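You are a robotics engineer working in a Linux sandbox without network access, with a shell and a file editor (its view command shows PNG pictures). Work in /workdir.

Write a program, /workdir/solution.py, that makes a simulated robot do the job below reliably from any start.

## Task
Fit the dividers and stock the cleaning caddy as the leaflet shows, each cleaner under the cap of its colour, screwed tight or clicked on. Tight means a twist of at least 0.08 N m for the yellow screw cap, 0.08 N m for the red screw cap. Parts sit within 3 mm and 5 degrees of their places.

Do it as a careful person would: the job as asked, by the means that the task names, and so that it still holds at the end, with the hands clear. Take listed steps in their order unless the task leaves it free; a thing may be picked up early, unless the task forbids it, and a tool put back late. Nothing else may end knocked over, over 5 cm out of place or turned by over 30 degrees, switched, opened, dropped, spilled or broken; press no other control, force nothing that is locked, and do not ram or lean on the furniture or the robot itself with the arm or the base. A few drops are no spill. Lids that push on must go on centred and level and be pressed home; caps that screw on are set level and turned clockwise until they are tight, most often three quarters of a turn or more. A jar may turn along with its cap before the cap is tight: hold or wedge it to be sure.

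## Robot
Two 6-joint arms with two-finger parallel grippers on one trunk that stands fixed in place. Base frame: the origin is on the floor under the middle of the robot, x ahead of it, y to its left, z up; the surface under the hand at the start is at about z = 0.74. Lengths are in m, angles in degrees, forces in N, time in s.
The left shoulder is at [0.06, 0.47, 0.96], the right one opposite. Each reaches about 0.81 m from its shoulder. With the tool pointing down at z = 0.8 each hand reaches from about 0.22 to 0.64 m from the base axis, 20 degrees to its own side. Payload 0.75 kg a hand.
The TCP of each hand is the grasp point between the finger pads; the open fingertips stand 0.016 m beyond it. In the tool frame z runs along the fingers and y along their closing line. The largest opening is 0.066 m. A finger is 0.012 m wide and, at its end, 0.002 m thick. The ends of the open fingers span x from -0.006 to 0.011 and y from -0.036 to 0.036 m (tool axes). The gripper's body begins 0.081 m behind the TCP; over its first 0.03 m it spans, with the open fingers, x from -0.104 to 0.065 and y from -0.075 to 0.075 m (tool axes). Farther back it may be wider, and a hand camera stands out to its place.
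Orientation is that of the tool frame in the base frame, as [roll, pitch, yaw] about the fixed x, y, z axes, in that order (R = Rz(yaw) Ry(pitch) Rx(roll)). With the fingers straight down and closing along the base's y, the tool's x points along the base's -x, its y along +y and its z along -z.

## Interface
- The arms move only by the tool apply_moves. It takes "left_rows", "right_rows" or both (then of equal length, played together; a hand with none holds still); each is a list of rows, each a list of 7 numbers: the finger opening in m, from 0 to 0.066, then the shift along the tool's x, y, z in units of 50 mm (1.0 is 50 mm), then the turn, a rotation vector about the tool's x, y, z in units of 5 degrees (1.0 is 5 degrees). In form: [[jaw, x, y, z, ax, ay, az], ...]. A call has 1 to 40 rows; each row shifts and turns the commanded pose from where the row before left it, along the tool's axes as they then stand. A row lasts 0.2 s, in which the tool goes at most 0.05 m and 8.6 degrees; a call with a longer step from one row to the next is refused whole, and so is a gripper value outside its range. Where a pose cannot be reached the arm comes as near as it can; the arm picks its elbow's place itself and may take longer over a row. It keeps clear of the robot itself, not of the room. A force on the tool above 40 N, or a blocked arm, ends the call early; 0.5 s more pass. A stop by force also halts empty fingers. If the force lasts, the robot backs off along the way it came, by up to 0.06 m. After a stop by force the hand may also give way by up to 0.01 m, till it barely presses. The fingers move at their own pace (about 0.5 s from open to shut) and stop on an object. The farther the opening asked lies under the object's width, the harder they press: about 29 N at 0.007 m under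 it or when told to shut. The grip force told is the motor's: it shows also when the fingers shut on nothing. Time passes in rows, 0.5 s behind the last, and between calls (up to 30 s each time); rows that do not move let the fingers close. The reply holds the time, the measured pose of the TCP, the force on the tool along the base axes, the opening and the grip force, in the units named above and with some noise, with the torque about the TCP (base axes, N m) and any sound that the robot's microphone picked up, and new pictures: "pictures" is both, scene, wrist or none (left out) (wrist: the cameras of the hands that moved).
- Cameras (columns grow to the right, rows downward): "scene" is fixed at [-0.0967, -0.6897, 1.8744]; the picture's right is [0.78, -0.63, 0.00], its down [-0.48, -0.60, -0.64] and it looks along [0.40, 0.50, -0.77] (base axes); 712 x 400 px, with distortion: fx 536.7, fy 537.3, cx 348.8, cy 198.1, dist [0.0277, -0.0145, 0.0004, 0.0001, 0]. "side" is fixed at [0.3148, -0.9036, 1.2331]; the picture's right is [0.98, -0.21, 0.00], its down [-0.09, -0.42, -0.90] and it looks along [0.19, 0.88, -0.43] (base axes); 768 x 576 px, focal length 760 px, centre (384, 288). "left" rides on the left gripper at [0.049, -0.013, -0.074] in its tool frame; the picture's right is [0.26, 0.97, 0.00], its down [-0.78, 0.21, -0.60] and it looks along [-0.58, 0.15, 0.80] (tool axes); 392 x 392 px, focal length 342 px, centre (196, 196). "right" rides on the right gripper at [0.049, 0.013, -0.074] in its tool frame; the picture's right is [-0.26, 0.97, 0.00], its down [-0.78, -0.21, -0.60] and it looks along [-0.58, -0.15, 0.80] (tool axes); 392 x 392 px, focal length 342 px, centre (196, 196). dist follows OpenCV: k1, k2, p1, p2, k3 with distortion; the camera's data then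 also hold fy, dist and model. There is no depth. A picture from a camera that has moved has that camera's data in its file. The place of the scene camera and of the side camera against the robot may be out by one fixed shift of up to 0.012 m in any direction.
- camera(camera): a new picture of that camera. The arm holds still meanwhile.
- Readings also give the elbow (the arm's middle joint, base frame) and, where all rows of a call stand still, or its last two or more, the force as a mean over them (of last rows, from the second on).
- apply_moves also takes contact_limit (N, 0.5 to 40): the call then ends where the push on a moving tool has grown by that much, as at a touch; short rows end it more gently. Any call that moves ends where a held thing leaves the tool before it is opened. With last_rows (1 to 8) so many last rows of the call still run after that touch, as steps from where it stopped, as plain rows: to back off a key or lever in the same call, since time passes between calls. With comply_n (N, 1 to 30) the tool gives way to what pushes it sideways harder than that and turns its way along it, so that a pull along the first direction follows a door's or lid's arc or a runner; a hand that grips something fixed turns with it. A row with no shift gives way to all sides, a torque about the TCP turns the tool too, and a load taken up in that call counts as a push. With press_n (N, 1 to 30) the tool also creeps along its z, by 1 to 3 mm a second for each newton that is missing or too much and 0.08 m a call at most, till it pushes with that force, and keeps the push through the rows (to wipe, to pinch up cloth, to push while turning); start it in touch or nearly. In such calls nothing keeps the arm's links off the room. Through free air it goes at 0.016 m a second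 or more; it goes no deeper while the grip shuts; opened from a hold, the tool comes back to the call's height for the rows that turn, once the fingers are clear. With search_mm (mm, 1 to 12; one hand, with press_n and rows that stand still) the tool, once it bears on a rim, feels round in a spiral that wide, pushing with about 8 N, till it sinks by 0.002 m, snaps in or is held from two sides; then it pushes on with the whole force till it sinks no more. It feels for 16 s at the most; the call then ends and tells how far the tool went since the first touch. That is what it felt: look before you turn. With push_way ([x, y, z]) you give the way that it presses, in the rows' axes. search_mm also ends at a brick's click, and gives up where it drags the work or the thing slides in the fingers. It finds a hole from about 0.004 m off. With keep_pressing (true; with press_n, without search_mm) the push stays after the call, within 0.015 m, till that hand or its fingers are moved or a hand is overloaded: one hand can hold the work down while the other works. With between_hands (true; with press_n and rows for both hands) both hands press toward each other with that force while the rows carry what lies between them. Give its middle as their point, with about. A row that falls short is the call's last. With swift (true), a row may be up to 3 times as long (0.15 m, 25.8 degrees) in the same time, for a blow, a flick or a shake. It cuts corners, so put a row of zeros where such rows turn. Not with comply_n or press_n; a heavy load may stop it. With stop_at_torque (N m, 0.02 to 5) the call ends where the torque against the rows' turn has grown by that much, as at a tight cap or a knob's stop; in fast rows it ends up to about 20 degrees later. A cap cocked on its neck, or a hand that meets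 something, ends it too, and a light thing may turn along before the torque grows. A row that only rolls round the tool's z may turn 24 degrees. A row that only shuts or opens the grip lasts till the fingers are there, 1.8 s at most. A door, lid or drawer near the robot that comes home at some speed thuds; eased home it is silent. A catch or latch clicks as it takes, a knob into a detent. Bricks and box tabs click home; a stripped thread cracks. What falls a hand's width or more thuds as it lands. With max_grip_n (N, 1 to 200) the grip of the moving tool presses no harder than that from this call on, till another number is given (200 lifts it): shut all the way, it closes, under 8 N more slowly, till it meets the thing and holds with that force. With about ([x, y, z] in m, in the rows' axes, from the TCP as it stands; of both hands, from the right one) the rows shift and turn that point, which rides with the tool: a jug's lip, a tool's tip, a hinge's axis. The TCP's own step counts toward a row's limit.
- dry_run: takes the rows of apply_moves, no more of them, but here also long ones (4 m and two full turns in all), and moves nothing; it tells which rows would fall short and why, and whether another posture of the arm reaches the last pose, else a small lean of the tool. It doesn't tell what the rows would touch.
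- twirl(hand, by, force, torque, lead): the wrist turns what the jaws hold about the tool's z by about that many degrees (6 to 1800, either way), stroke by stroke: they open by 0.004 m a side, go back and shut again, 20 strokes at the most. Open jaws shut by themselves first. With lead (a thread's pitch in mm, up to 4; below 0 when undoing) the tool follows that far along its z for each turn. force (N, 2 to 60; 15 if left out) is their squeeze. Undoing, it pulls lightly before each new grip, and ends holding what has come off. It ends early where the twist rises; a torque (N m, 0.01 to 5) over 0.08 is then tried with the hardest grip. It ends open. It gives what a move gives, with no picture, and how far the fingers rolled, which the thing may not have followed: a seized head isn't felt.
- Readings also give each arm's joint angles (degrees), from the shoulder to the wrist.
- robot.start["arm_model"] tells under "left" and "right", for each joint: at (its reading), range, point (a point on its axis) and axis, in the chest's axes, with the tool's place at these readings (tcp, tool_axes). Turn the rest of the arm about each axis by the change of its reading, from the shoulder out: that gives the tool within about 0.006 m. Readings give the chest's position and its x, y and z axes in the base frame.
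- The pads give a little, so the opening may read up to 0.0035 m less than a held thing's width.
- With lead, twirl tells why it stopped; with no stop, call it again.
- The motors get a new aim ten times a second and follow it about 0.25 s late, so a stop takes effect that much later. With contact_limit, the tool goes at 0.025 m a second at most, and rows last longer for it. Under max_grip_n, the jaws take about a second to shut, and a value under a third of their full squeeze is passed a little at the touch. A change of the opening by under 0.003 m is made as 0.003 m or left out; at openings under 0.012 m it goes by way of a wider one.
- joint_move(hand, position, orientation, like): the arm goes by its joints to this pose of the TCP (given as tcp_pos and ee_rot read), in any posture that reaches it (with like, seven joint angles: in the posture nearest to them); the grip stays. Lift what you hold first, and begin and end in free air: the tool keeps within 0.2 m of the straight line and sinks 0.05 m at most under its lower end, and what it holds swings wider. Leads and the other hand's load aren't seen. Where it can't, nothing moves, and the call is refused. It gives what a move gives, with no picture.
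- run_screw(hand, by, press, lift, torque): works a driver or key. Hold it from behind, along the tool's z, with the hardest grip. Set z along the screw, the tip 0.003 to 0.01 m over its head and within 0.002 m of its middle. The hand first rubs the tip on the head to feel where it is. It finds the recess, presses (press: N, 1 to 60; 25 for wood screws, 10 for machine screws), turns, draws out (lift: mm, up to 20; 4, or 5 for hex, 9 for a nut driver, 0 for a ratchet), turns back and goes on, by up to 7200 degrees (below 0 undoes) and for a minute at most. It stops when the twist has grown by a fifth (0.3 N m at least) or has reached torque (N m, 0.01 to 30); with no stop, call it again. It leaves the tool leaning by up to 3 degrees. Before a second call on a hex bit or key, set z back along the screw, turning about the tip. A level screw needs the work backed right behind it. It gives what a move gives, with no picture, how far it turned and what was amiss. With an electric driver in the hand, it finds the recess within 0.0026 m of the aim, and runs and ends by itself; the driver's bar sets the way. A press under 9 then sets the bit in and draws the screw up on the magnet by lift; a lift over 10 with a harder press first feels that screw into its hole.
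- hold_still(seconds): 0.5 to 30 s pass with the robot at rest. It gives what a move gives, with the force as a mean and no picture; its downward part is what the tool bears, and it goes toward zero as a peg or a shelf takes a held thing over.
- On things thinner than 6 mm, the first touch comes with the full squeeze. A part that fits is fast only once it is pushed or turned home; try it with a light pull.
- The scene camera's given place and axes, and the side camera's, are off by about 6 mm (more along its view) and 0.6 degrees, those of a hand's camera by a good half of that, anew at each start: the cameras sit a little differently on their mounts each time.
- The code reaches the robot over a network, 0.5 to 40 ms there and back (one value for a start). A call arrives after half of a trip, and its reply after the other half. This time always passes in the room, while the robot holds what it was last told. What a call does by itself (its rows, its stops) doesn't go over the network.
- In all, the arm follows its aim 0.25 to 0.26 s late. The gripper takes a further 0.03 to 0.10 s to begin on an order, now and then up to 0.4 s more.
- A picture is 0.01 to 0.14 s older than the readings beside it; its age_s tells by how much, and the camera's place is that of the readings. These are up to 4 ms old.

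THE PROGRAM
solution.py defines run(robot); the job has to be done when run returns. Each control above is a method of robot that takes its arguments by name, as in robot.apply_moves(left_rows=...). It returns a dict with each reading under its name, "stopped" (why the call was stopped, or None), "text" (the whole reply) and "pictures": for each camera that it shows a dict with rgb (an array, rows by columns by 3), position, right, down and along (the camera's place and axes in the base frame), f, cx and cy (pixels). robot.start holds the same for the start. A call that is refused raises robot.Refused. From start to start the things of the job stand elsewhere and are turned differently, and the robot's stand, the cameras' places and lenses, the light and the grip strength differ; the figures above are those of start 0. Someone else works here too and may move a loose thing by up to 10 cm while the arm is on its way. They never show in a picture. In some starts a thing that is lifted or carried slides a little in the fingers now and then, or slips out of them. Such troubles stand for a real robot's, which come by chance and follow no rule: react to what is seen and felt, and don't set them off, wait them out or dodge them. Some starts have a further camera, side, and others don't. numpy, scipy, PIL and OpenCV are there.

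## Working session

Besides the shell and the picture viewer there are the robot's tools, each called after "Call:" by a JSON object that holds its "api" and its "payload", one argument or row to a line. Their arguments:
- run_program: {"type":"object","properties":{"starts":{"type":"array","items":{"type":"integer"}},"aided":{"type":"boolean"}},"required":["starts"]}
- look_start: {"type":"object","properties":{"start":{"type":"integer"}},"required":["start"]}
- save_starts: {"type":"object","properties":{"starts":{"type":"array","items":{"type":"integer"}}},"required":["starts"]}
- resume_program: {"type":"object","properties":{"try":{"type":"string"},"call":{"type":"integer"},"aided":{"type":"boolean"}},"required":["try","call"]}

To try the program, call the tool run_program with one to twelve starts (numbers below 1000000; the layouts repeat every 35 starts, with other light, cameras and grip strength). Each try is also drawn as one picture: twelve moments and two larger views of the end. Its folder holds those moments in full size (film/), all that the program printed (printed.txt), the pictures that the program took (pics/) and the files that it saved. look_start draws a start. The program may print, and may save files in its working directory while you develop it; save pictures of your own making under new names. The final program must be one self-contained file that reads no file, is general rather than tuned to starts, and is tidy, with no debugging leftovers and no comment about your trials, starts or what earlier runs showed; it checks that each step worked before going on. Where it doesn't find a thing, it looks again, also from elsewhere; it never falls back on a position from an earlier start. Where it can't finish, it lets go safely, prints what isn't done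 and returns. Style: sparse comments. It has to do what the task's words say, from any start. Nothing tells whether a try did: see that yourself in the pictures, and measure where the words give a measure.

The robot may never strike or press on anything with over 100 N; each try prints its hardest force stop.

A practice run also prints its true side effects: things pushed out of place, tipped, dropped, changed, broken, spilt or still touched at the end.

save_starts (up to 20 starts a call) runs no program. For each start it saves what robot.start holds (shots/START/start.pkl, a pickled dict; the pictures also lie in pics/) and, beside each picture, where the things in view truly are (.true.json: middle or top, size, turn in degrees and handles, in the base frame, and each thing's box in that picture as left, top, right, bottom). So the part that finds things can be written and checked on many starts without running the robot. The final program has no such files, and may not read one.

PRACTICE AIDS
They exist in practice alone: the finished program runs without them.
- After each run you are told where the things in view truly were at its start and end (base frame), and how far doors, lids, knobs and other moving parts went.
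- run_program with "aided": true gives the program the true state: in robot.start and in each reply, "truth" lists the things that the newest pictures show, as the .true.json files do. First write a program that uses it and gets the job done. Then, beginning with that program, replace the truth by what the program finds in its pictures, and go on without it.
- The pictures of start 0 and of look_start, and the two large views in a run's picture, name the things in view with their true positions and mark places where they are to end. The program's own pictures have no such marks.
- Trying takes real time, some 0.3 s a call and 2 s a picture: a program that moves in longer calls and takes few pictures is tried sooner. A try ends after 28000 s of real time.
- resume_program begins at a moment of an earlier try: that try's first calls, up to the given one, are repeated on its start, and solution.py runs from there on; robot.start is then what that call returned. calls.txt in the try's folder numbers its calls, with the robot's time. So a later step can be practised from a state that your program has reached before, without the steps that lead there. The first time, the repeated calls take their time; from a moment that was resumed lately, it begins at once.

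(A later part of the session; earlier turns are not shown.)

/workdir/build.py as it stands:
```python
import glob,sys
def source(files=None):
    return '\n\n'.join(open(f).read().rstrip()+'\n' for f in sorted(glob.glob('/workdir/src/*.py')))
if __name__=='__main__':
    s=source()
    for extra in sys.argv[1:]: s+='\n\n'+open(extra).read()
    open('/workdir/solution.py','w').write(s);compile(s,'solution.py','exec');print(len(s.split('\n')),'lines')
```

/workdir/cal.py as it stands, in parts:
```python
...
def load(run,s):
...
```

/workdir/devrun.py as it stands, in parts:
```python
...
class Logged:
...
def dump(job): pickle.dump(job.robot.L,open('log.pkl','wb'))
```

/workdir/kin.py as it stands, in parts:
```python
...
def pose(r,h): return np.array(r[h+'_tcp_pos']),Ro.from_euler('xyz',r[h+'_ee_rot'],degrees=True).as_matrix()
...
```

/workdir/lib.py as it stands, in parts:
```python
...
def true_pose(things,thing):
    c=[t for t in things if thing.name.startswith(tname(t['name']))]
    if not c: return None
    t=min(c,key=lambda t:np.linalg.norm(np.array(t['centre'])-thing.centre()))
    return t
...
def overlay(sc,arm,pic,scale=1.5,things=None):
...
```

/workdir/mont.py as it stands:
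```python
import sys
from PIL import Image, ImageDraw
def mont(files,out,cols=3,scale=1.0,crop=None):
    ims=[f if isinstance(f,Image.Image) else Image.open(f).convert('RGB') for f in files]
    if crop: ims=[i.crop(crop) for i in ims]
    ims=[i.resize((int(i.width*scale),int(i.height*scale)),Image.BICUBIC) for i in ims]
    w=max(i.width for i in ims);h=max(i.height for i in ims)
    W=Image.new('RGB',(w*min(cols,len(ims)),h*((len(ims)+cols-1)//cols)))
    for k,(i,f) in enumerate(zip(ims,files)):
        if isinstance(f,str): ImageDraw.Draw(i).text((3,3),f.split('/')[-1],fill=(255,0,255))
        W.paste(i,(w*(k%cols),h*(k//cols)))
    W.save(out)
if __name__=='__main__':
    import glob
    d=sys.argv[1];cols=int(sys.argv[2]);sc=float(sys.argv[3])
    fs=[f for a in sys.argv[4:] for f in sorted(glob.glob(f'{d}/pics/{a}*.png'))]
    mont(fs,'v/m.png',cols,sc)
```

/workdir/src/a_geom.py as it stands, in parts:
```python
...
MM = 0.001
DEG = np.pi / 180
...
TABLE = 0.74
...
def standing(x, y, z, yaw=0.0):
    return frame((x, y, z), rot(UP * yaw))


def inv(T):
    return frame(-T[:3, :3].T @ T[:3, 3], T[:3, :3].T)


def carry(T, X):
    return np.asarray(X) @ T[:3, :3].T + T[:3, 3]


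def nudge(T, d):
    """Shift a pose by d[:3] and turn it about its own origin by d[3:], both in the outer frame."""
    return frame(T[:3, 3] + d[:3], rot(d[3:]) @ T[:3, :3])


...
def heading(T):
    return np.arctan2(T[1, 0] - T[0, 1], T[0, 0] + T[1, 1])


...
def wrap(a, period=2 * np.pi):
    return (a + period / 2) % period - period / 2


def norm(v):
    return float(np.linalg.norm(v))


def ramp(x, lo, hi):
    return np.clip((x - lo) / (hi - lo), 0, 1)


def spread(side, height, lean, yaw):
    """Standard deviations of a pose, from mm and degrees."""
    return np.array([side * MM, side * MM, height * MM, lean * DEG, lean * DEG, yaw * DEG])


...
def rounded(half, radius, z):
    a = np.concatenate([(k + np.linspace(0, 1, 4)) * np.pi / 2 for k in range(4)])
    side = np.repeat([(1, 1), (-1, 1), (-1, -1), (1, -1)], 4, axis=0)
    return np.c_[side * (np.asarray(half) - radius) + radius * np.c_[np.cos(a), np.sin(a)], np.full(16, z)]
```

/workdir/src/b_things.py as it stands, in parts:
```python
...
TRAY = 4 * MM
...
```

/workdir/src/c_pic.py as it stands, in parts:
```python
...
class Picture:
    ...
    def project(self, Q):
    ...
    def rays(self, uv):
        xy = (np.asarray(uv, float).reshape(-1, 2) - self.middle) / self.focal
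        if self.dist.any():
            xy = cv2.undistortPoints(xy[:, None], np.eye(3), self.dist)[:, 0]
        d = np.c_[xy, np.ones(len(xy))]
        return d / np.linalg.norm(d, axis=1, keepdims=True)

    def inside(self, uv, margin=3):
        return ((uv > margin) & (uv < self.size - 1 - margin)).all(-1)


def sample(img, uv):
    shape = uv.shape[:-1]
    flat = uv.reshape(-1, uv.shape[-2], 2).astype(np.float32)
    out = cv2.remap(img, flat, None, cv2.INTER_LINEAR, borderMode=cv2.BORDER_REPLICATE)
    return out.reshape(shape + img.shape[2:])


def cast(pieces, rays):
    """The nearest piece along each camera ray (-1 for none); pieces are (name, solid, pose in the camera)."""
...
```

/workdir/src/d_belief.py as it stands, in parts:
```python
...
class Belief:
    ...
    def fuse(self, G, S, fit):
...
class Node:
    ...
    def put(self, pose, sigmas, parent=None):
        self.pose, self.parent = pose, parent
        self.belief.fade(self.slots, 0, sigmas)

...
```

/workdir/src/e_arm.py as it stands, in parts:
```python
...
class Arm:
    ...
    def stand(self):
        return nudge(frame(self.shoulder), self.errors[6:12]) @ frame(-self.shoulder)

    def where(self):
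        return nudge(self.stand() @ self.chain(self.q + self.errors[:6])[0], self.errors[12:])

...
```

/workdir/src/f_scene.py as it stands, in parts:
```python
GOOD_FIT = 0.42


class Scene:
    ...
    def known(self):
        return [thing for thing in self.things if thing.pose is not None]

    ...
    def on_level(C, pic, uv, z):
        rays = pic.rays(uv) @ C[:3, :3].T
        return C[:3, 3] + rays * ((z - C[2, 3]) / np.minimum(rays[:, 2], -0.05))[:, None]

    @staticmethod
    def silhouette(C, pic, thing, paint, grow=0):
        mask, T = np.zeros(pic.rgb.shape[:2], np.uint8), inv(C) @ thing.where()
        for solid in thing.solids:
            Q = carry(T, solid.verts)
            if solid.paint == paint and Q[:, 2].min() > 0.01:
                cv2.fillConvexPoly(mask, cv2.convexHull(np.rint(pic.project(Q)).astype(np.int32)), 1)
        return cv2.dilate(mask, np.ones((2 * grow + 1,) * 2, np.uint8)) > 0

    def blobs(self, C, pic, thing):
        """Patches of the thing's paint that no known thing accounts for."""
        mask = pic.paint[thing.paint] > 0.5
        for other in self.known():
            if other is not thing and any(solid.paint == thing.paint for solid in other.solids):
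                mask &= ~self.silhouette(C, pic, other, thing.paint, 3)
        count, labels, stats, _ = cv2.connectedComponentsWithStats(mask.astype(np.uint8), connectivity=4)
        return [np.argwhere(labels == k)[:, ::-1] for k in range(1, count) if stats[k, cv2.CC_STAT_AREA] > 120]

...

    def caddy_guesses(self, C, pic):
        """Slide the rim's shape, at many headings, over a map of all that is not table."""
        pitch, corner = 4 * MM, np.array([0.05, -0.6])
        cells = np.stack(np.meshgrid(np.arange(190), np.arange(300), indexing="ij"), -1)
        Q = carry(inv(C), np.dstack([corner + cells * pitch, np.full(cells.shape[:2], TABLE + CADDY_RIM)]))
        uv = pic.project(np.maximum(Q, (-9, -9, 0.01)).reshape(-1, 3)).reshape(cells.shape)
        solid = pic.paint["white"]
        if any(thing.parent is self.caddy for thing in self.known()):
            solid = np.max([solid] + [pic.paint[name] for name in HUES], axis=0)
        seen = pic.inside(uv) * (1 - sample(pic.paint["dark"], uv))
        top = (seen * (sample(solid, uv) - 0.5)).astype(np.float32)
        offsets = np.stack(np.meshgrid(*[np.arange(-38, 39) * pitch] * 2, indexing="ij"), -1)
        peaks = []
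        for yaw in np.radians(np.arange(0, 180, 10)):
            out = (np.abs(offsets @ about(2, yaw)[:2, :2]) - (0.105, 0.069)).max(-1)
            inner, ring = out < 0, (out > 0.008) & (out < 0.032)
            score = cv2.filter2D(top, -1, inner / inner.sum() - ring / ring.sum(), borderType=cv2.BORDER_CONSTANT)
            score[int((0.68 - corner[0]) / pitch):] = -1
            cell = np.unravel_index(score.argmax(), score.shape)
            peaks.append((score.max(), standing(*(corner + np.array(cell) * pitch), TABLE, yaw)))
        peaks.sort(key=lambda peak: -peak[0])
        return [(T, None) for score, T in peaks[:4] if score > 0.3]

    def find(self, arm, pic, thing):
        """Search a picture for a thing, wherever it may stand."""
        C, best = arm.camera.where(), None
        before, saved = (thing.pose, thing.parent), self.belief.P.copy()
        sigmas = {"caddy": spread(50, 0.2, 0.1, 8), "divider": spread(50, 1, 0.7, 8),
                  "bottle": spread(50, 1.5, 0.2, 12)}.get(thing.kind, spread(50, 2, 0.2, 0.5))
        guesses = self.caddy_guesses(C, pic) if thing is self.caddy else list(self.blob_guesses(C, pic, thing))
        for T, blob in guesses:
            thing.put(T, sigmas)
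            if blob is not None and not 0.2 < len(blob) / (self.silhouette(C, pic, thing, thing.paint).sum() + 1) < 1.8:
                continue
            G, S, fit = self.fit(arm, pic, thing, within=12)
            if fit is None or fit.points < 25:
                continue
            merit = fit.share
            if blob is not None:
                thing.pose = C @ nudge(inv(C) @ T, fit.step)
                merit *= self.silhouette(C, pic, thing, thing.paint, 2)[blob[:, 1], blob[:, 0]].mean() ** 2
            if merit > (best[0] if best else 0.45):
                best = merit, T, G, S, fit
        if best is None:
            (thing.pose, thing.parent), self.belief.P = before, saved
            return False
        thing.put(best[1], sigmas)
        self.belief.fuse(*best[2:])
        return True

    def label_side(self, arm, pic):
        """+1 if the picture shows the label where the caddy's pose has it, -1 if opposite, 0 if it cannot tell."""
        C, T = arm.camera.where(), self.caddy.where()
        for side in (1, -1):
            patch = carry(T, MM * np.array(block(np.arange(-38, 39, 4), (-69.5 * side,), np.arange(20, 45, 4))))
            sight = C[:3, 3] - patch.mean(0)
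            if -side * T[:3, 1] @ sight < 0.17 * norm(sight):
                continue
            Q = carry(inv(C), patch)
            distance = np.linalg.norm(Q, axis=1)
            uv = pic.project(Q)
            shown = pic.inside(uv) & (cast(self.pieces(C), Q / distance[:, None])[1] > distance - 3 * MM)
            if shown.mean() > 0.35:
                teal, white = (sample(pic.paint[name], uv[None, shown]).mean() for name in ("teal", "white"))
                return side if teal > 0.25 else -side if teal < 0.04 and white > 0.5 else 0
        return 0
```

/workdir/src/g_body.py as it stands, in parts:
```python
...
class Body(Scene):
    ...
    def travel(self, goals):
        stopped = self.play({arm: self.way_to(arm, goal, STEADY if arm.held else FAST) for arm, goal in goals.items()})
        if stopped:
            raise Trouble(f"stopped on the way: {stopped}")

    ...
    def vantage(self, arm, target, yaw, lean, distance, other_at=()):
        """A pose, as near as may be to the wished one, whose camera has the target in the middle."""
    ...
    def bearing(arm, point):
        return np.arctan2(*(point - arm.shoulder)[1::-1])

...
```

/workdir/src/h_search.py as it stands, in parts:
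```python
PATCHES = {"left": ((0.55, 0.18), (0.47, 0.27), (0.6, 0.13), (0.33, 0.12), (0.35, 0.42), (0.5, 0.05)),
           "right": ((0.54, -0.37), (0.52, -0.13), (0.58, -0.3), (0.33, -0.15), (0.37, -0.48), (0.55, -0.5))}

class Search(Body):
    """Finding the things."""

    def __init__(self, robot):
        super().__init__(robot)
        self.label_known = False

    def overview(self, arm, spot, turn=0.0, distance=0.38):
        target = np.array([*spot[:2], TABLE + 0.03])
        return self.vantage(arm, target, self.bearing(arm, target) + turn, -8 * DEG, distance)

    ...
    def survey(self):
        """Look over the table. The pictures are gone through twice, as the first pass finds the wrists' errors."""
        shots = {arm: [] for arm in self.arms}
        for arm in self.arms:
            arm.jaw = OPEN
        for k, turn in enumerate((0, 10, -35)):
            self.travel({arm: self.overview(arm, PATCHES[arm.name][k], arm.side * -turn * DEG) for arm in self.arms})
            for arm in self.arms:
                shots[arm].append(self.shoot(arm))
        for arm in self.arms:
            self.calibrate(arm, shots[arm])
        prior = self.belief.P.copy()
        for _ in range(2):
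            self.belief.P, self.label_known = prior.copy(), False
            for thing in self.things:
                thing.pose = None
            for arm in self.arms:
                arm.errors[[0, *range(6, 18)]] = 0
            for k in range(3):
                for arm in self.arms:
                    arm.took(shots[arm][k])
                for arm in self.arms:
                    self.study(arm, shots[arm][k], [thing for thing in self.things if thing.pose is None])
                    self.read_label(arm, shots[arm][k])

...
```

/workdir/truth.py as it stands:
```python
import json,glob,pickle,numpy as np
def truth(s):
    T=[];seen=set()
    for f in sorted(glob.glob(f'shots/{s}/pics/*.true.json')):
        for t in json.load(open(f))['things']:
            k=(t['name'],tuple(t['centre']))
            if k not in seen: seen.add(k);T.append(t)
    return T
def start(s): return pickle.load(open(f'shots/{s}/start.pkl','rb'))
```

View /workdir/v/m.png

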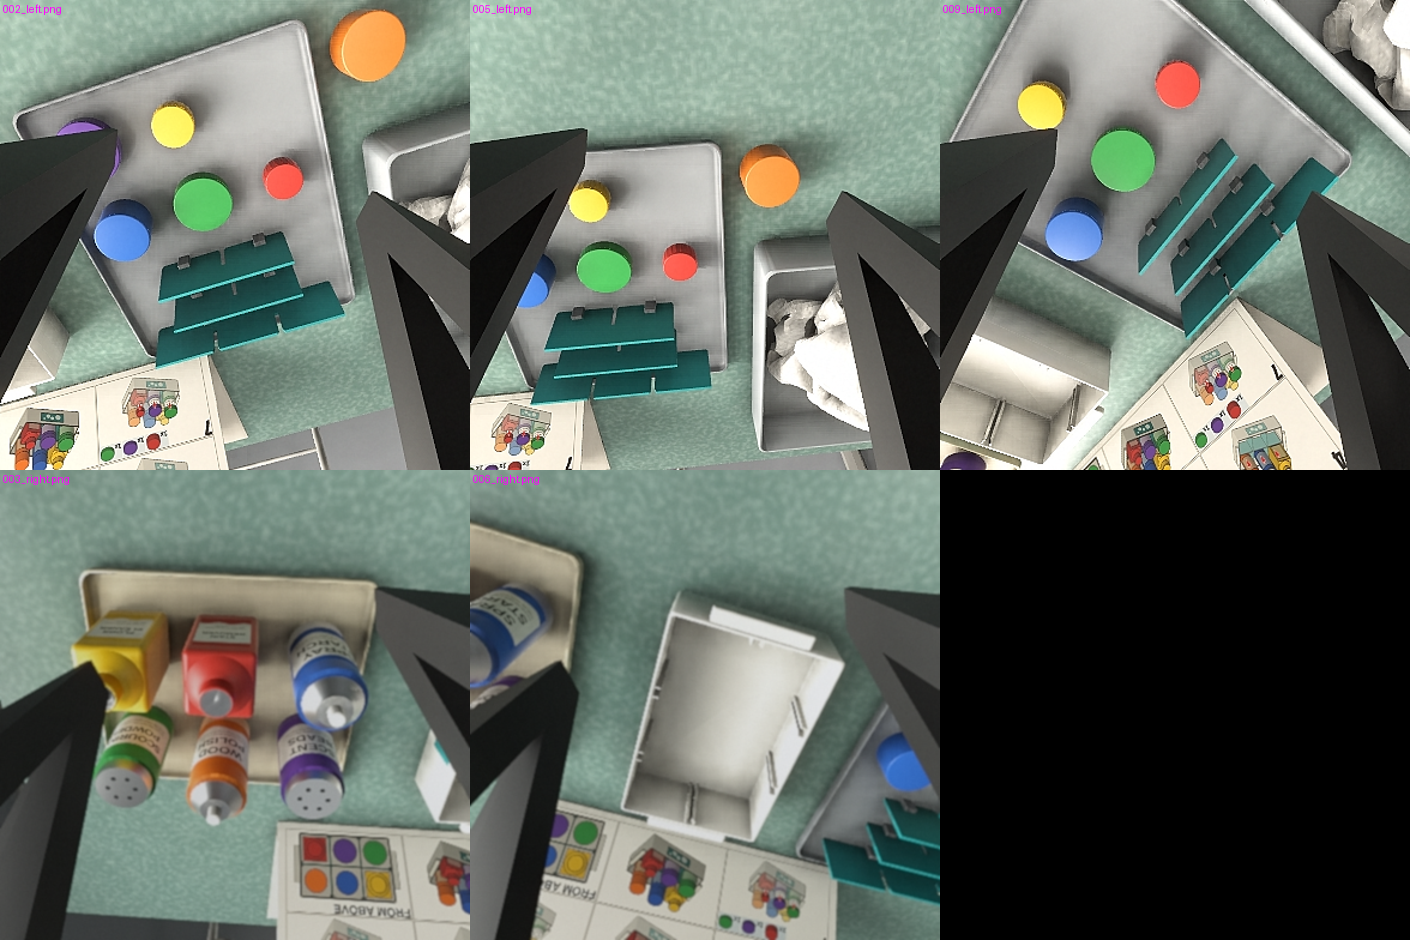

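```bash
cd /workdir && python3 - <<'E'
s=open('src/f_scene.py').read()
a=s.index('    def blobs(self');b=s.index('    def caddy_guesses')
s=s[:a]+'''    def unclaimed(self, C, pic, thing):
        """Where the picture has the thing's paint and no other known thing accounts for it."""
        mask = pic.paint[thing.paint] > 0.5
        for other in self.known():
            if other is not thing and any(solid.paint == thing.paint for solid in other.solids):
                mask &= ~self.silhouette(C, pic, other, other.where(), thing.paint, 3)
        return mask

    def blob_guesses(self, C, pic, thing):
        mask, foot, guesses = self.unclaimed(C, pic, thing), TABLE + TRAY, []
        count, labels, stats, _ = cv2.connectedComponentsWithStats(mask.astype(np.uint8), connectivity=4)
        for k in 1 + np.flatnonzero(stats[1:, cv2.CC_STAT_AREA] > 120):
            blob, options = np.argwhere(labels == k)[:, ::-1], []
            for level in (0.15, 0.3, 0.45, 0.6, 0.75) if thing in self.cleaners else (0.55,):
                points = self.on_level(C, pic, blob, foot + level * thing.height)[:, :2]
                centre, yaw = points.mean(0), 0.0
                if thing.kind == "divider":
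                    along = np.linalg.eigh(np.cov(points.T))[1][:, 1]
                    ends = np.percentile((points - centre) @ along, [1, 99])
                    if not 0.55 < np.ptp(ends) / (2 * thing.half[0]) < 1.35:
                        continue
                    centre, yaw = centre + along * ends.mean(), np.arctan2(along[1], along[0])
                if 0.15 < centre[0] < (0.77 if thing.kind == "divider" else 0.72) and abs(centre[1]) < 0.65:
                    shape = self.silhouette(C, pic, thing, standing(*centre, foot, yaw), thing.paint)
                    covered = (shape & mask).sum()
                    if covered > 0.15 * shape.sum() and len(blob) < 1.8 * shape.sum():
                        options.append((covered - 0.2 * shape.sum(), centre, yaw))
            if options:
                _, centre, yaw = max(options, key=lambda option: option[0])
                guesses += [(standing(*centre, foot, yaw + turn * DEG), blob)
                            for turn in ((0, 30, -30) if thing.kind == "bottle" else (0,))]
        return guesses

'''+s[b:]
s=s.replace('''    def silhouette(C, pic, thing, paint, grow=0):
        mask, T = np.zeros(pic.rgb.shape[:2], np.uint8), inv(C) @ thing.where()''','''    def silhouette(C, pic, thing, pose, paint, grow=0):
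        mask, T = np.zeros(pic.rgb.shape[:2], np.uint8), inv(C) @ pose''')
a=s.index('    def find(self');b=s.index('    def label_side')
s=s[:a]+'''    def caddy_fill(self, C, pic):
        """The share of the caddy's bare surface in the picture that is white."""
        uv = np.stack(np.meshgrid(*[np.arange(4, n, 8) for n in pic.size]), -1).reshape(-1, 2)
        pieces = self.pieces(C)
        bare = np.array([name == "caddy" and solid.paint == "white" for name, solid, _ in pieces] + [False])
        uv = uv[bare[cast(pieces, pic.rays(uv))[0]]]
        return (pic.paint["white"] + pic.paint["teal"])[uv[:, 1], uv[:, 0]].mean() if len(uv) else 0

    def find(self, arm, pic, thing):
        """Search a picture for a thing, wherever it may stand."""
        C, best = arm.camera.where(), None
        before, saved = (thing.pose, thing.parent), self.belief.P.copy()
        sigmas = {"caddy": spread(50, 0.2, 0.1, 8), "divider": spread(50, 1, 0.7, 8),
                  "bottle": spread(50, 1.5, 0.2, 12)}.get(thing.kind, spread(50, 2, 0.2, 0.5))
        for T, blob in self.caddy_guesses(C, pic) if thing is self.caddy else self.blob_guesses(C, pic, thing):
            thing.put(T, sigmas)
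            G, S, fit = self.fit(arm, pic, thing, within=12)
            if fit is None or fit.points < (100 if thing is self.caddy else 25):
                continue
            thing.pose = C @ nudge(inv(C) @ T, fit.step)
            if blob is None:
                merit = fit.share * ramp(self.caddy_fill(C, pic), 0.6, 0.85)
            else:
                merit = fit.share * self.silhouette(C, pic, thing, thing.pose, thing.paint, 2)[blob[:, 1], blob[:, 0]].mean() ** 2
            if merit > (best[0] if best else 0.45) and not self.crowded(thing):
                best = merit, T, G, S, fit
        if best is None:
            (thing.pose, thing.parent), self.belief.P = before, saved
            return False
        thing.put(best[1], sigmas)
        self.belief.fuse(*best[2:])
        return True

    def crowded(self, thing):
        """Whether this pose would put the thing and another loose one in the same place."""
        for other in self.known():
            if other is not thing and other.parent is None:
                for a, b in ((thing, other), (other, thing)):
                    if (np.abs(carry(inv(a.where()), b.centre())[:2]) < a.half + 0.3 * b.half.min()).all():
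                        return True
        return False

'''+s[b:]
open('src/f_scene.py','w').write(s)
s=open('src/h_search.py').read()
s='''SURVEY = {"left": ((0.54, 0.13, 0), (0.47, 0.27, -10), (0.45, 0.08, 15), (0.63, 0.15, -40)),
          "right": ((0.55, -0.38, 0), (0.56, -0.35, 35), (0.52, -0.13, 0), (0.52, -0.1, -35))}
'''+s[s.index('\n\nclass Search'):]
s=s.replace('''        for k, turn in enumerate((0, 10, -35)):
            self.travel({arm: self.overview(arm, PATCHES[arm.name][k], arm.side * -turn * DEG) for arm in self.arms})''','''        for k in range(4):
            self.travel({arm: self.overview(arm, *SURVEY[arm.name][k]) for arm in self.arms})''').replace("range(3)","range(4)")
s=s.replace('''spot, turn=0.0, distance=0.38):
        target = np.array([*spot[:2], TABLE + 0.03])
        return self.vantage(arm, target, self.bearing(arm, target) + turn,''','''x, y, turn=0, distance=0.38):
        target = np.array([x, y, TABLE + 0.03])
        return self.vantage(arm, target, self.bearing(arm, target) + turn * DEG,''')
s=s.replace("[thing for thing in self.things if thing.pose is None])","[thing for thing in self.things[::-1] if thing.pose is None])")
open('src/h_search.py','w').write(s)
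E
cat > x1.py <<'E'
SAVE=False
def run(robot):
    job=Search(Logged(robot))
    try:
        sys.stdout=open('quiet.txt','w');job.survey();sys.stdout=sys.__stdout__
        print('missing',[t.name for t in job.things if t.pose is None],job.label_known)
    finally: dump(job)
E
python3 build.py devrun.py x1.py
```

```text
1154 lines
```

Call:
{"api": "run_program", "payload": {
  "starts": [1,2,4,5,7,9],
  "aided": true
}}

```text
start 1: the program ran to its end; ended at 8 s after 12 calls; force stops 0; side effects: none; picture: runs/009_start1/film.png
truly, at the start (base frame, m): cleaning caddy middle [0.561, -0.128, 0.771], turned 16.0 degrees; long divider middle [0.668, 0.17, 0.772], turned -90.0 degrees; short divider middle [0.628, 0.17, 0.772], turned -90.0 degrees; short divider middle [0.588, 0.17, 0.772], turned -90.0 degrees; yellow bottle middle [0.492, -0.455, 0.8], turned -90.0 degrees; blue can middle [0.492, -0.295, 0.807], turned -90.0 degrees; orange can middle [0.588, -0.375, 0.807], turned -90.0 degrees; green shaker middle [0.588, -0.455, 0.792], turned -90.0 degrees; purple shaker middle [0.588, -0.295, 0.792], turned -90.0 degrees; red bottle middle [0.492, -0.375, 0.8], turned -90.0 degrees; yellow screw cap middle [0.448, 0.17, 0.753], turned -90.0 degrees; blue spray cap middle [0.526, 0.092, 0.76], turned -90.0 degrees; orange spray cap middle [0.448, 0.248, 0.76], turned -90.0 degrees; green shaker lid middle [0.526, 0.17, 0.751], turned -90.0 degrees; purple shaker lid middle [0.448, 0.092, 0.751], turned -90.0 degrees; red screw cap middle [0.526, 0.248, 0.753], turned -90.0 degrees
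truly, at the end (base frame, m): cleaning caddy middle [0.561, -0.128, 0.771], turned 16.0 degrees; long divider middle [0.668, 0.17, 0.772], turned -90.0 degrees; short divider middle [0.628, 0.17, 0.772], turned -90.0 degrees; short divider middle [0.588, 0.17, 0.772], turned -90.0 degrees; yellow bottle middle [0.492, -0.455, 0.8], turned -90.0 degrees; blue can middle [0.492, -0.295, 0.807], turned -90.0 degrees; orange can middle [0.588, -0.375, 0.807], turned -90.0 degrees; green shaker middle [0.588, -0.455, 0.792], turned -90.0 degrees; purple shaker middle [0.588, -0.295, 0.792], turned -90.0 degrees; red bottle middle [0.492, -0.375, 0.8], turned -90.0 degrees; yellow screw cap middle [0.448, 0.17, 0.753], turned -90.0 degrees; blue spray cap middle [0.526, 0.092, 0.76], turned -90.0 degrees; orange spray cap middle [0.448, 0.248, 0.76], turned -90.0 degrees; green shaker lid middle [0.526, 0.17, 0.751], turned -90.0 degrees; purple shaker lid middle [0.448, 0.092, 0.751], turned -90.0 degrees; red screw cap middle [0.526, 0.248, 0.753], turned -90.0 degrees
missing ['short divider 1'] True

start 2: the program ran to its end; ended at 8 s after 12 calls; force stops 0; side effects: none; picture: runs/009_start2/film.png
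truly, at the start (base frame, m): cleaning caddy middle [0.52, -0.1, 0.771], turned -90.0 degrees; long divider middle [0.668, 0.17, 0.772], turned -90.0 degrees; short divider middle [0.628, 0.17, 0.772], turned -90.0 degrees; short divider middle [0.588, 0.17, 0.772], turned -90.0 degrees; yellow bottle middle [0.488, -0.46, 0.8], turned -87.0 degrees; blue can middle [0.479, -0.3, 0.807], turned -87.0 degrees; orange can middle [0.58, -0.374, 0.807], turned -87.0 degrees; green shaker middle [0.584, -0.454, 0.792], turned -87.0 degrees; purple shaker middle [0.575, -0.294, 0.792], turned -87.0 degrees; red bottle middle [0.484, -0.38, 0.8], turned -87.0 degrees; yellow screw cap middle [0.432, 0.337, 0.749], turned -36.0 degrees; blue spray cap middle [0.526, 0.092, 0.76], turned -90.0 degrees; orange spray cap middle [0.438, 0.249, 0.76], turned 91.0 degrees; green shaker lid middle [0.526, 0.17, 0.751], turned -90.0 degrees; purple shaker lid middle [0.448, 0.092, 0.751], turned -90.0 degrees; red screw cap middle [0.526, 0.248, 0.753], turned -90.0 degrees
truly, at the end (base frame, m): cleaning caddy middle [0.52, -0.1, 0.771], turned -90.0 degrees; long divider middle [0.668, 0.17, 0.772], turned -90.0 degrees; short divider middle [0.628, 0.17, 0.772], turned -90.0 degrees; short divider middle [0.588, 0.17, 0.772], turned -90.0 degrees; yellow bottle middle [0.488, -0.46, 0.8], turned -87.0 degrees; blue can middle [0.479, -0.3, 0.807], turned -87.0 degrees; orange can middle [0.58, -0.374, 0.807], turned -87.0 degrees; green shaker middle [0.584, -0.454, 0.792], turned -87.0 degrees; purple shaker middle [0.575, -0.294, 0.792], turned -87.0 degrees; red bottle middle [0.484, -0.38, 0.8], turned -87.0 degrees; yellow screw cap middle [0.432, 0.337, 0.749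], turned -36.0 degrees; blue spray cap middle [0.526, 0.092, 0.76], turned -90.0 degrees; orange spray cap middle [0.438, 0.249, 0.76], turned 91.0 degrees; green shaker lid middle [0.526, 0.17, 0.751], turned -90.0 degrees; purple shaker lid middle [0.448, 0.092, 0.751], turned -90.0 degrees; red screw cap middle [0.526, 0.248, 0.753], turned -90.0 degrees
missing ['caddy', 'green shaker', 'purple shaker', 'red bottle', 'yellow cap'] False

start 4: the program ran to its end; ended at 8 s after 12 calls; force stops 0; side effects: none; picture: runs/009_start4/film.png
truly, at the start (base frame, m): cleaning caddy middle [0.52, -0.06, 0.771], turned 173.0 degrees; long divider middle [0.668, 0.17, 0.772], turned -90.0 degrees; short divider middle [0.628, 0.17, 0.772], turned -90.0 degrees; short divider middle [0.588, 0.17, 0.772], turned -90.0 degrees; yellow bottle middle [0.492, -0.455, 0.8], turned -90.0 degrees; blue can middle [0.492, -0.295, 0.807], turned -90.0 degrees; orange can middle [0.588, -0.375, 0.807], turned -90.0 degrees; green shaker middle [0.588, -0.455, 0.792], turned -90.0 degrees; purple shaker middle [0.588, -0.295, 0.792], turned -90.0 degrees; red bottle middle [0.492, -0.375, 0.8], turned -90.0 degrees; yellow screw cap middle [0.464, 0.342, 0.749], turned -139.0 degrees; blue spray cap middle [0.526, 0.092, 0.76], turned -90.0 degrees; orange spray cap middle [0.448, 0.248, 0.76], turned -90.0 degrees; green shaker lid middle [0.526, 0.17, 0.751], turned -90.0 degrees; purple shaker lid middle [0.448, 0.092, 0.751], turned -90.0 degrees; red screw cap middle [0.526, 0.248, 0.753], turned -90.0 degrees
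truly, at the end (base frame, m): cleaning caddy middle [0.52, -0.06, 0.771], turned 173.0 degrees; long divider middle [0.668, 0.17, 0.772], turned -90.0 degrees; short divider middle [0.628, 0.17, 0.772], turned -90.0 degrees; short divider middle [0.588, 0.17, 0.772], turned -90.0 degrees; yellow bottle middle [0.492, -0.455, 0.8], turned -90.0 degrees; blue can middle [0.492, -0.295, 0.807], turned -90.0 degrees; orange can middle [0.588, -0.375, 0.807], turned -90.0 degrees; green shaker middle [0.588, -0.455, 0.792], turned -90.0 degrees; purple shaker middle [0.588, -0.295, 0.792], turned -90.0 degrees; red bottle middle [0.492, -0.375, 0.8], turned -90.0 degrees; yellow screw cap middle [0.464, 0.342, 0.749], turned -139.0 degrees; blue spray cap middle [0.526, 0.092, 0.76], turned -90.0 degrees; orange spray cap middle [0.448, 0.248, 0.76], turned -90.0 degrees; green shaker lid middle [0.526, 0.17, 0.751], turned -90.0 degrees; purple shaker lid middle [0.448, 0.092, 0.751], turned -90.0 degrees; red screw cap middle [0.526, 0.248, 0.753], turned -90.0 degrees
missing ['caddy', 'orange can', 'green shaker', 'purple shaker', 'red bottle', 'yellow cap'] False

start 5: the program ran to its end; ended at 10 s after 12 calls; force stops 0; side effects: none; picture: runs/009_start5/film.png
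truly, at the start (base frame, m): cleaning caddy middle [0.459, -0.1, 0.771], turned 100.0 degrees; long divider middle [0.668, 0.17, 0.772], turned -90.0 degrees; short divider middle [0.628, 0.17, 0.772], turned -90.0 degrees; short divider middle [0.588, 0.17, 0.772], turned -90.0 degrees; yellow bottle middle [0.492, -0.455, 0.8], turned -90.0 degrees; blue can middle [0.492, -0.295, 0.807], turned -90.0 degrees; orange can middle [0.588, -0.375, 0.807], turned -90.0 degrees; green shaker middle [0.588, -0.455, 0.792], turned -90.0 degrees; purple shaker middle [0.588, -0.295, 0.792], turned -90.0 degrees; red bottle middle [0.492, -0.375, 0.8], turned -90.0 degrees; yellow screw cap middle [0.448, 0.17, 0.753], turned -90.0 degrees; blue spray cap middle [0.526, 0.092, 0.76], turned -90.0 degrees; orange spray cap middle [0.448, 0.248, 0.76], turned -90.0 degrees; green shaker lid middle [0.526, 0.17, 0.751], turned -90.0 degrees; purple shaker lid middle [0.448, 0.092, 0.751], turned -90.0 degrees; red screw cap middle [0.526, 0.248, 0.753], turned -90.0 degrees
truly, at the end (base frame, m): cleaning caddy middle [0.459, -0.1, 0.771], turned 100.0 degrees; long divider middle [0.668, 0.17, 0.772], turned -90.0 degrees; short divider middle [0.628, 0.17, 0.772], turned -90.0 degrees; short divider middle [0.588, 0.17, 0.772], turned -90.0 degrees; yellow bottle middle [0.492, -0.455, 0.8], turned -90.0 degrees; blue can middle [0.492, -0.295, 0.807], turned -90.0 degrees; orange can middle [0.588, -0.375, 0.807], turned -90.0 degrees; green shaker middle [0.588, -0.455, 0.792], turned -90.0 degrees; purple shaker middle [0.588, -0.295, 0.792], turned -90.0 degrees; red bottle middle [0.492, -0.375, 0.8], turned -90.0 degrees; yellow screw cap middle [0.448,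 0.17, 0.753], turned -90.0 degrees; blue spray cap middle [0.526, 0.092, 0.76], turned -90.0 degrees; orange spray cap middle [0.448, 0.248, 0.76], turned -90.0 degrees; green shaker lid middle [0.526, 0.17, 0.751], turned -90.0 degrees; purple shaker lid middle [0.448, 0.092, 0.751], turned -90.0 degrees; red screw cap middle [0.526, 0.248, 0.753], turned -90.0 degrees
missing ['short divider 1'] False

start 7: the program ran to its end; ended at 8 s after 12 calls; force stops 0; side effects: none; picture: runs/009_start7/film.png
truly, at the start (base frame, m): cleaning caddy middle [0.511, -0.09, 0.771], turned -89.0 degrees; long divider middle [0.668, 0.17, 0.772], turned -90.0 degrees; short divider middle [0.628, 0.17, 0.772], turned -90.0 degrees; short divider middle [0.588, 0.17, 0.772], turned -90.0 degrees; yellow bottle middle [0.492, -0.455, 0.8], turned -90.0 degrees; blue can middle [0.492, -0.295, 0.807], turned -90.0 degrees; orange can middle [0.588, -0.375, 0.807], turned -90.0 degrees; green shaker middle [0.588, -0.455, 0.792], turned -90.0 degrees; purple shaker middle [0.588, -0.295, 0.792], turned -90.0 degrees; red bottle middle [0.492, -0.375, 0.8], turned -90.0 degrees; yellow screw cap middle [0.464, 0.189, 0.753], turned 89.0 degrees; blue spray cap middle [0.526, 0.092, 0.76], turned -90.0 degrees; orange spray cap middle [0.448, 0.248, 0.76], turned -90.0 degrees; green shaker lid middle [0.526, 0.17, 0.751], turned -90.0 degrees; purple shaker lid middle [0.448, 0.092, 0.751], turned -90.0 degrees; red screw cap middle [0.526, 0.248, 0.753], turned -90.0 degrees
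truly, at the end (base frame, m): cleaning caddy middle [0.511, -0.09, 0.771], turned -89.0 degrees; long divider middle [0.668, 0.17, 0.772], turned -90.0 degrees; short divider middle [0.628, 0.17, 0.772], turned -90.0 degrees; short divider middle [0.588, 0.17, 0.772], turned -90.0 degrees; yellow bottle middle [0.492, -0.455, 0.8], turned -90.0 degrees; blue can middle [0.492, -0.295, 0.807], turned -90.0 degrees; orange can middle [0.588, -0.375, 0.807], turned -90.0 degrees; green shaker middle [0.588, -0.455, 0.792], turned -90.0 degrees; purple shaker middle [0.588, -0.295, 0.792], turned -90.0 degrees; red bottle middle [0.492, -0.375, 0.8], turned -90.0 degrees; yellow screw cap middle [0.464, 0.189, 0.753], turned 89.0 degrees; blue spray cap middle [0.526, 0.092, 0.76], turned -90.0 degrees; orange spray cap middle [0.448, 0.248, 0.76], turned -90.0 degrees; green shaker lid middle [0.526, 0.17, 0.751], turned -90.0 degrees; purple shaker lid middle [0.448, 0.092, 0.751], turned -90.0 degrees; red screw cap middle [0.526, 0.248, 0.753], turned -90.0 degrees
missing ['caddy', 'short divider 1'] False

start 9: the program ran to its end; ended at 8 s after 12 calls; force stops 0; side effects: none; picture: runs/009_start9/film.png
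truly, at the start (base frame, m): cleaning caddy middle [0.574, -0.128, 0.771], turned -7.0 degrees; long divider middle [0.668, 0.17, 0.772], turned -90.0 degrees; short divider middle [0.628, 0.17, 0.772], turned -90.0 degrees; short divider middle [0.588, 0.17, 0.772], turned -90.0 degrees; yellow bottle middle [0.479, -0.452, 0.8], turned -90.0 degrees; blue can middle [0.479, -0.292, 0.807], turned -90.0 degrees; orange can middle [0.575, -0.371, 0.807], turned -90.0 degrees; green shaker middle [0.575, -0.451, 0.792], turned -90.0 degrees; purple shaker middle [0.575, -0.291, 0.792], turned -90.0 degrees; red bottle middle [0.479, -0.372, 0.8], turned -90.0 degrees; yellow screw cap middle [0.448, 0.17, 0.753], turned -90.0 degrees; blue spray cap middle [0.526, 0.092, 0.76], turned -90.0 degrees; orange spray cap middle [0.448, 0.248, 0.76], turned -90.0 degrees; green shaker lid middle [0.526, 0.17, 0.751], turned -90.0 degrees; purple shaker lid middle [0.448, 0.092, 0.751], turned -90.0 degrees; red screw cap middle [0.526, 0.248, 0.753], turned -90.0 degrees
truly, at the end (base frame, m): cleaning caddy middle [0.574, -0.128, 0.771], turned -7.0 degrees; long divider middle [0.668, 0.17, 0.772], turned -90.0 degrees; short divider middle [0.628, 0.17, 0.772], turned -90.0 degrees; short divider middle [0.588, 0.17, 0.772], turned -90.0 degrees; yellow bottle middle [0.479, -0.452, 0.8], turned -90.0 degrees; blue can middle [0.479, -0.292, 0.807], turned -90.0 degrees; orange can middle [0.575, -0.371, 0.807], turned -90.0 degrees; green shaker middle [0.575, -0.451, 0.792], turned -90.0 degrees; purple shaker middle [0.575, -0.291, 0.792], turned -90.0 degrees; red bottle middle [0.479, -0.372, 0.8], turned -90.0 degrees; yellow screw cap middle [0.448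, 0.17, 0.753], turned -90.0 degrees; blue spray cap middle [0.526, 0.092, 0.76], turned -90.0 degrees; orange spray cap middle [0.448, 0.248, 0.76], turned -90.0 degrees; green shaker lid middle [0.526, 0.17, 0.751], turned -90.0 degrees; purple shaker lid middle [0.448, 0.092, 0.751], turned -90.0 degrees; red screw cap middle [0.526, 0.248, 0.753], turned -90.0 degrees
missing [] True
```

```bash
cd /workdir && cat >> lib.py <<'E'
class Replay:
    def __init__(s,L): s.L=L;s.start=L[0][2];s.n=0
    def __getattr__(s,name):
        def f(**kw):
            s.n+=1;assert s.L[s.n][0]==name,(s.n,name,s.L[s.n][0]);return s.L[s.n][2]
        return f
def truth_of(L):
    T={}
    for _,_,r in L:
        for t in r.get('truth',()): T[(t['name'],round(t['centre'][0],2) if t['name']=='short divider' else 0)]=t
    return list(T.values())
E
cat > t9.py <<'E'
from lib import *
from PIL import ImageDraw
ims=[];show=sys.argv[1]
for run in sys.argv[2:]:
    L=pickle.load(open(run+'/log.pkl','rb'));job=Search(Replay(L));O=[]
    st=job.study
    def study(arm,pic,w):
        r=st(arm,pic,w);O.append((arm.name,overlay(job,arm,pic,1)));return r
    job.study=study;job.survey();T=truth_of(L)
    E=[(th.name,(th.centre()-true_pose(T,th)['centre'])/MM) for th in job.known() if true_pose(T,th)]
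    m=np.median([e for n,e in E],axis=0);t=true_pose(T,job.caddy) if job.caddy.pose is not None else None
    print(run,'missing',[t.name for t in job.things if t.pose is None],'label',job.label_known,t and round(wrap(heading(job.caddy.where())-t['yaw']*DEG)/DEG),m,[(n,e.round()) for n,e in E if norm(e-m)>9])
    ims+=[im for h,im in O[-8:] if h[0] in show]
mont(ims[:20],'v/m.png',4)
E
python3 t9.py r runs/009_start{2,4,7}
```

```text
runs/009_start2 missing ['caddy', 'green shaker', 'purple shaker', 'red bottle', 'yellow cap'] label False None [  3.33 -16.84   0.05] [('yellow bottle', array([-32.00,  -5.00,  -2.00])), ('blue can', array([ -8.00, -17.00,   0.00])), ('orange can', array([-141.00, 608.00,  -0.00])), ('orange cap', array([129.00, -624.00,   2.00]))]
runs/009_start4 missing ['caddy', 'orange can', 'green shaker', 'purple shaker', 'red bottle', 'yellow cap'] label False None [ -4.78 -10.06  -0.36] [('long divider', array([-25.00,   3.00,  -1.00])), ('short divider 2', array([-84.00, -179.00,   2.00])), ('yellow bottle', array([-47.00, 719.00,  -1.00])), ('blue can', array([ 23.00,  21.00,   0.00])), ('orange cap', array([174.00, -611.00,   2.00]))]
runs/009_start7 missing ['caddy', 'short divider 1'] label False None [ -0.20   5.18   0.04] []
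```

View /workdir/v/m.png

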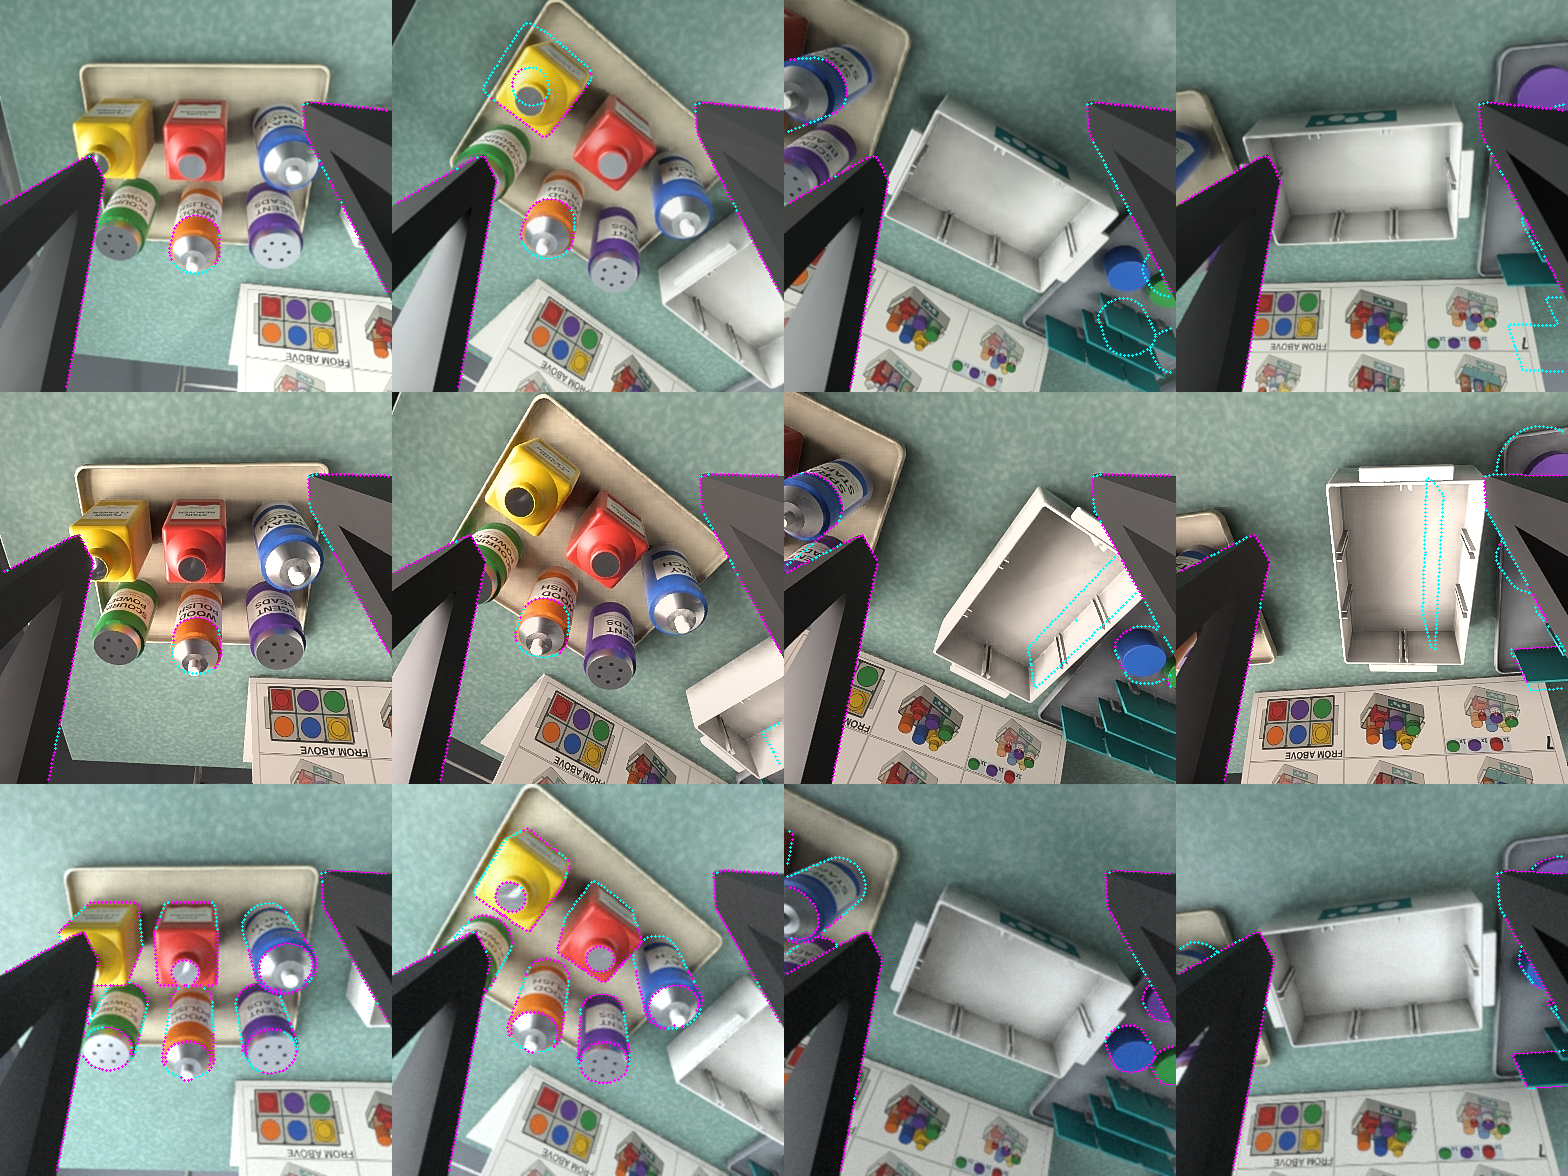

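```bash
cd /workdir && python3 - <<'E'
s=open('src/f_scene.py').read()
a=s.index('    def caddy_fill(self');b=s.index('    def crowded')
s=s[:a]+'''    def filled(self, C, pic, thing, pose):
        """How much of the thing shows at this pose, and the share of that which has its paint; labels are left out."""
        T = inv(C) @ pose
        corners = pic.project(np.maximum(np.vstack([carry(T, solid.verts) for solid in thing.solids]), (-9, -9, 0.02)))
        uv = np.stack(np.meshgrid(*np.linspace(corners.min(0), corners.max(0), 30).T), -1).reshape(-1, 2)
        rays = pic.rays(uv)
        which, depth = cast([(thing.name, solid, T) for solid in thing.solids], rays)
        uv, rays, depth, which = (a[which >= 0] for a in (uv, rays, depth, which))
        shown = pic.inside(uv, 0) & (cast(self.pieces(C, thing, thing), rays)[1] > depth)
        plain = shown & (np.array([solid.paint for solid in thing.solids])[which] == thing.paint)
        if thing in self.cleaners:
            plain &= carry(inv(T), rays * depth[:, None])[:, 2] > 0.68 * thing.height
        if plain.sum() < 5:
            return 0.0, 0.0
        return shown.mean(), (sample(pic.paint[thing.paint], uv[None, plain]) > 0.35).mean()

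    def find(self, arm, pic, thing):
        """Search a picture for a thing, wherever it may stand."""
        C, best = arm.camera.where(), None
        before, saved = (thing.pose, thing.parent), self.belief.P.copy()
        sigmas = {"caddy": spread(50, 0.2, 0.1, 8), "divider": spread(50, 1, 0.7, 8),
                  "bottle": spread(50, 1.5, 0.2, 12)}.get(thing.kind, spread(50, 2, 0.2, 0.5))
        for T, blob in self.caddy_guesses(C, pic) if thing is self.caddy else self.blob_guesses(C, pic, thing):
            thing.put(T, sigmas)
            G, S, fit = self.fit(arm, pic, thing, within=12)
            if fit is None or fit.points < (100 if thing is self.caddy else 25):
                continue
            thing.pose = C @ nudge(inv(C) @ T, fit.step)
            shown, fill = self.filled(C, pic, thing, thing.pose)
            merit = fit.share * ramp(shown, 0.45, 0.65) * (ramp(fill, 0.7, 0.9) if thing in self.caps else ramp(fill, 0.55, 0.8))
            if blob is not None:
                merit *= self.silhouette(C, pic, thing, thing.pose, thing.paint, 2)[blob[:, 1], blob[:, 0]].mean() ** 2
            if DEBUG: print('      ',thing.name,thing.pose[:3,3],'share %.2f n %d shown %.2f fill %.2f merit %.2f'%(fit.share,fit.points,shown,fill,merit),self.crowded(thing))
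            if merit > (best[0] if best else 0.42) and not self.crowded(thing):
                best = merit, T, G, S, fit
        if best is None:
            (thing.pose, thing.parent), self.belief.P = before, saved
            return False
        thing.put(best[1], sigmas)
        self.belief.fuse(*best[2:])
        return True

'''+s[b:]
s=s.replace("GOOD_FIT = 0.42","GOOD_FIT = 0.42\nDEBUG = False")
open('src/f_scene.py','w').write(s)
E
python3 t9.py r runs/009_start*; sed -i 's/^ims=\[\];show/import lib,os;lib.DEBUG=bool(os.environ.get("D"));ims=[];show/' t9.py; D=1 python3 t9.py r runs/009_start7 | grep -E "caddy|short" | tail -32
```

```text
runs/009_start1 missing ['short divider 1'] label True 0 [  6.15   3.36  -0.53] [('caddy', array([ 16.00,   4.00,   0.00]))]
runs/009_start2 missing ['yellow cap'] label True 0 [  4.90  -8.05  -0.62] []
runs/009_start4 missing ['short divider 1', 'green shaker', 'yellow cap', 'orange cap'] label True 0 [  2.77  -1.08   0.03] []
runs/009_start5 missing ['short divider 1'] label False -1 [  5.69   7.39   0.02] []
runs/009_start7 missing ['short divider 1', 'short divider 2', 'green shaker'] label True 1 [  0.42   2.21   0.15] []
runs/009_start9 missing [] label True 1 [  0.69   5.83   0.04] []
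       caddy [  0.53  -0.33   0.74] share 0.45 n 128 shown 0.43 fill 0.87 merit 0.00 True
       caddy [  0.53  -0.36   0.74] share 0.27 n 131 shown 0.54 fill 0.78 merit 0.11 True
       caddy [  0.53  -0.33   0.74] share 0.46 n 128 shown 0.43 fill 0.87 merit 0.00 True
       caddy [  0.50  -0.36   0.74] share 0.50 n 173 shown 0.54 fill 0.83 merit 0.23 True
       caddy [  0.53  -0.35   0.74] share 0.22 n 185 shown 0.51 fill 0.82 merit 0.06 True
       caddy [  0.51  -0.09   0.74] share 0.68 n 113 shown 0.83 fill 0.88 merit 0.68 False
       caddy [  0.52  -0.09   0.74] share 0.67 n 113 shown 0.83 fill 0.88 merit 0.67 False
       caddy [  0.51  -0.09   0.74] share 0.49 n 114 shown 0.79 fill 0.87 merit 0.49 False
       caddy [  0.51  -0.08   0.74] share 0.58 n 113 shown 0.82 fill 0.88 merit 0.58 False
       short divider 2 [  0.59   0.17   0.74] share 0.79 n 72 shown 1.00 fill 0.63 merit 0.26 False
       short divider 2 [  0.67   0.21   0.74] share 0.87 n 75 shown 1.00 fill 0.92 merit 0.00 False
       short divider 1 [  0.59   0.17   0.74] share 0.79 n 72 shown 1.00 fill 0.63 merit 0.26 False
       short divider 1 [  0.67   0.21   0.74] share 0.87 n 75 shown 1.00 fill 0.92 merit 0.00 False
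       caddy [  0.53  -0.35   0.74] share 0.23 n 129 shown 0.52 fill 0.82 merit 0.08 True
       caddy [  0.53  -0.32   0.74] share 0.44 n 128 shown 0.43 fill 0.88 merit 0.00 True
       caddy [  0.53  -0.35   0.74] share 0.24 n 128 shown 0.53 fill 0.81 merit 0.09 True
       caddy [  0.50  -0.36   0.74] share 0.50 n 175 shown 0.54 fill 0.83 merit 0.24 True
       caddy [  0.52  -0.34   0.74] share 0.19 n 164 shown 0.53 fill 0.80 merit 0.08 True
       caddy [  0.51  -0.09   0.74] share 0.68 n 113 shown 0.83 fill 0.88 merit 0.68 False
       caddy [  0.51  -0.09   0.74] share 0.68 n 113 shown 0.83 fill 0.88 merit 0.68 False
       caddy [  0.51  -0.09   0.74] share 0.50 n 113 shown 0.79 fill 0.87 merit 0.50 False
       caddy [  0.51  -0.09   0.74] share 0.54 n 113 shown 0.82 fill 0.88 merit 0.54 False
       short divider 2 [  0.59   0.17   0.74] share 0.76 n 72 shown 1.00 fill 0.64 merit 0.26 False
       short divider 2 [  0.67   0.21   0.74] share 0.88 n 75 shown 1.00 fill 0.92 merit 0.00 False
       short divider 1 [  0.59   0.17   0.74] share 0.76 n 72 shown 1.00 fill 0.64 merit 0.26 False
       short divider 1 [  0.67   0.21   0.74] share 0.88 n 75 shown 1.00 fill 0.92 merit 0.00 False
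runs/009_start7 missing ['short divider 1', 'short divider 2', 'green shaker'] label True 1 [  0.42   2.21   0.15] []
```

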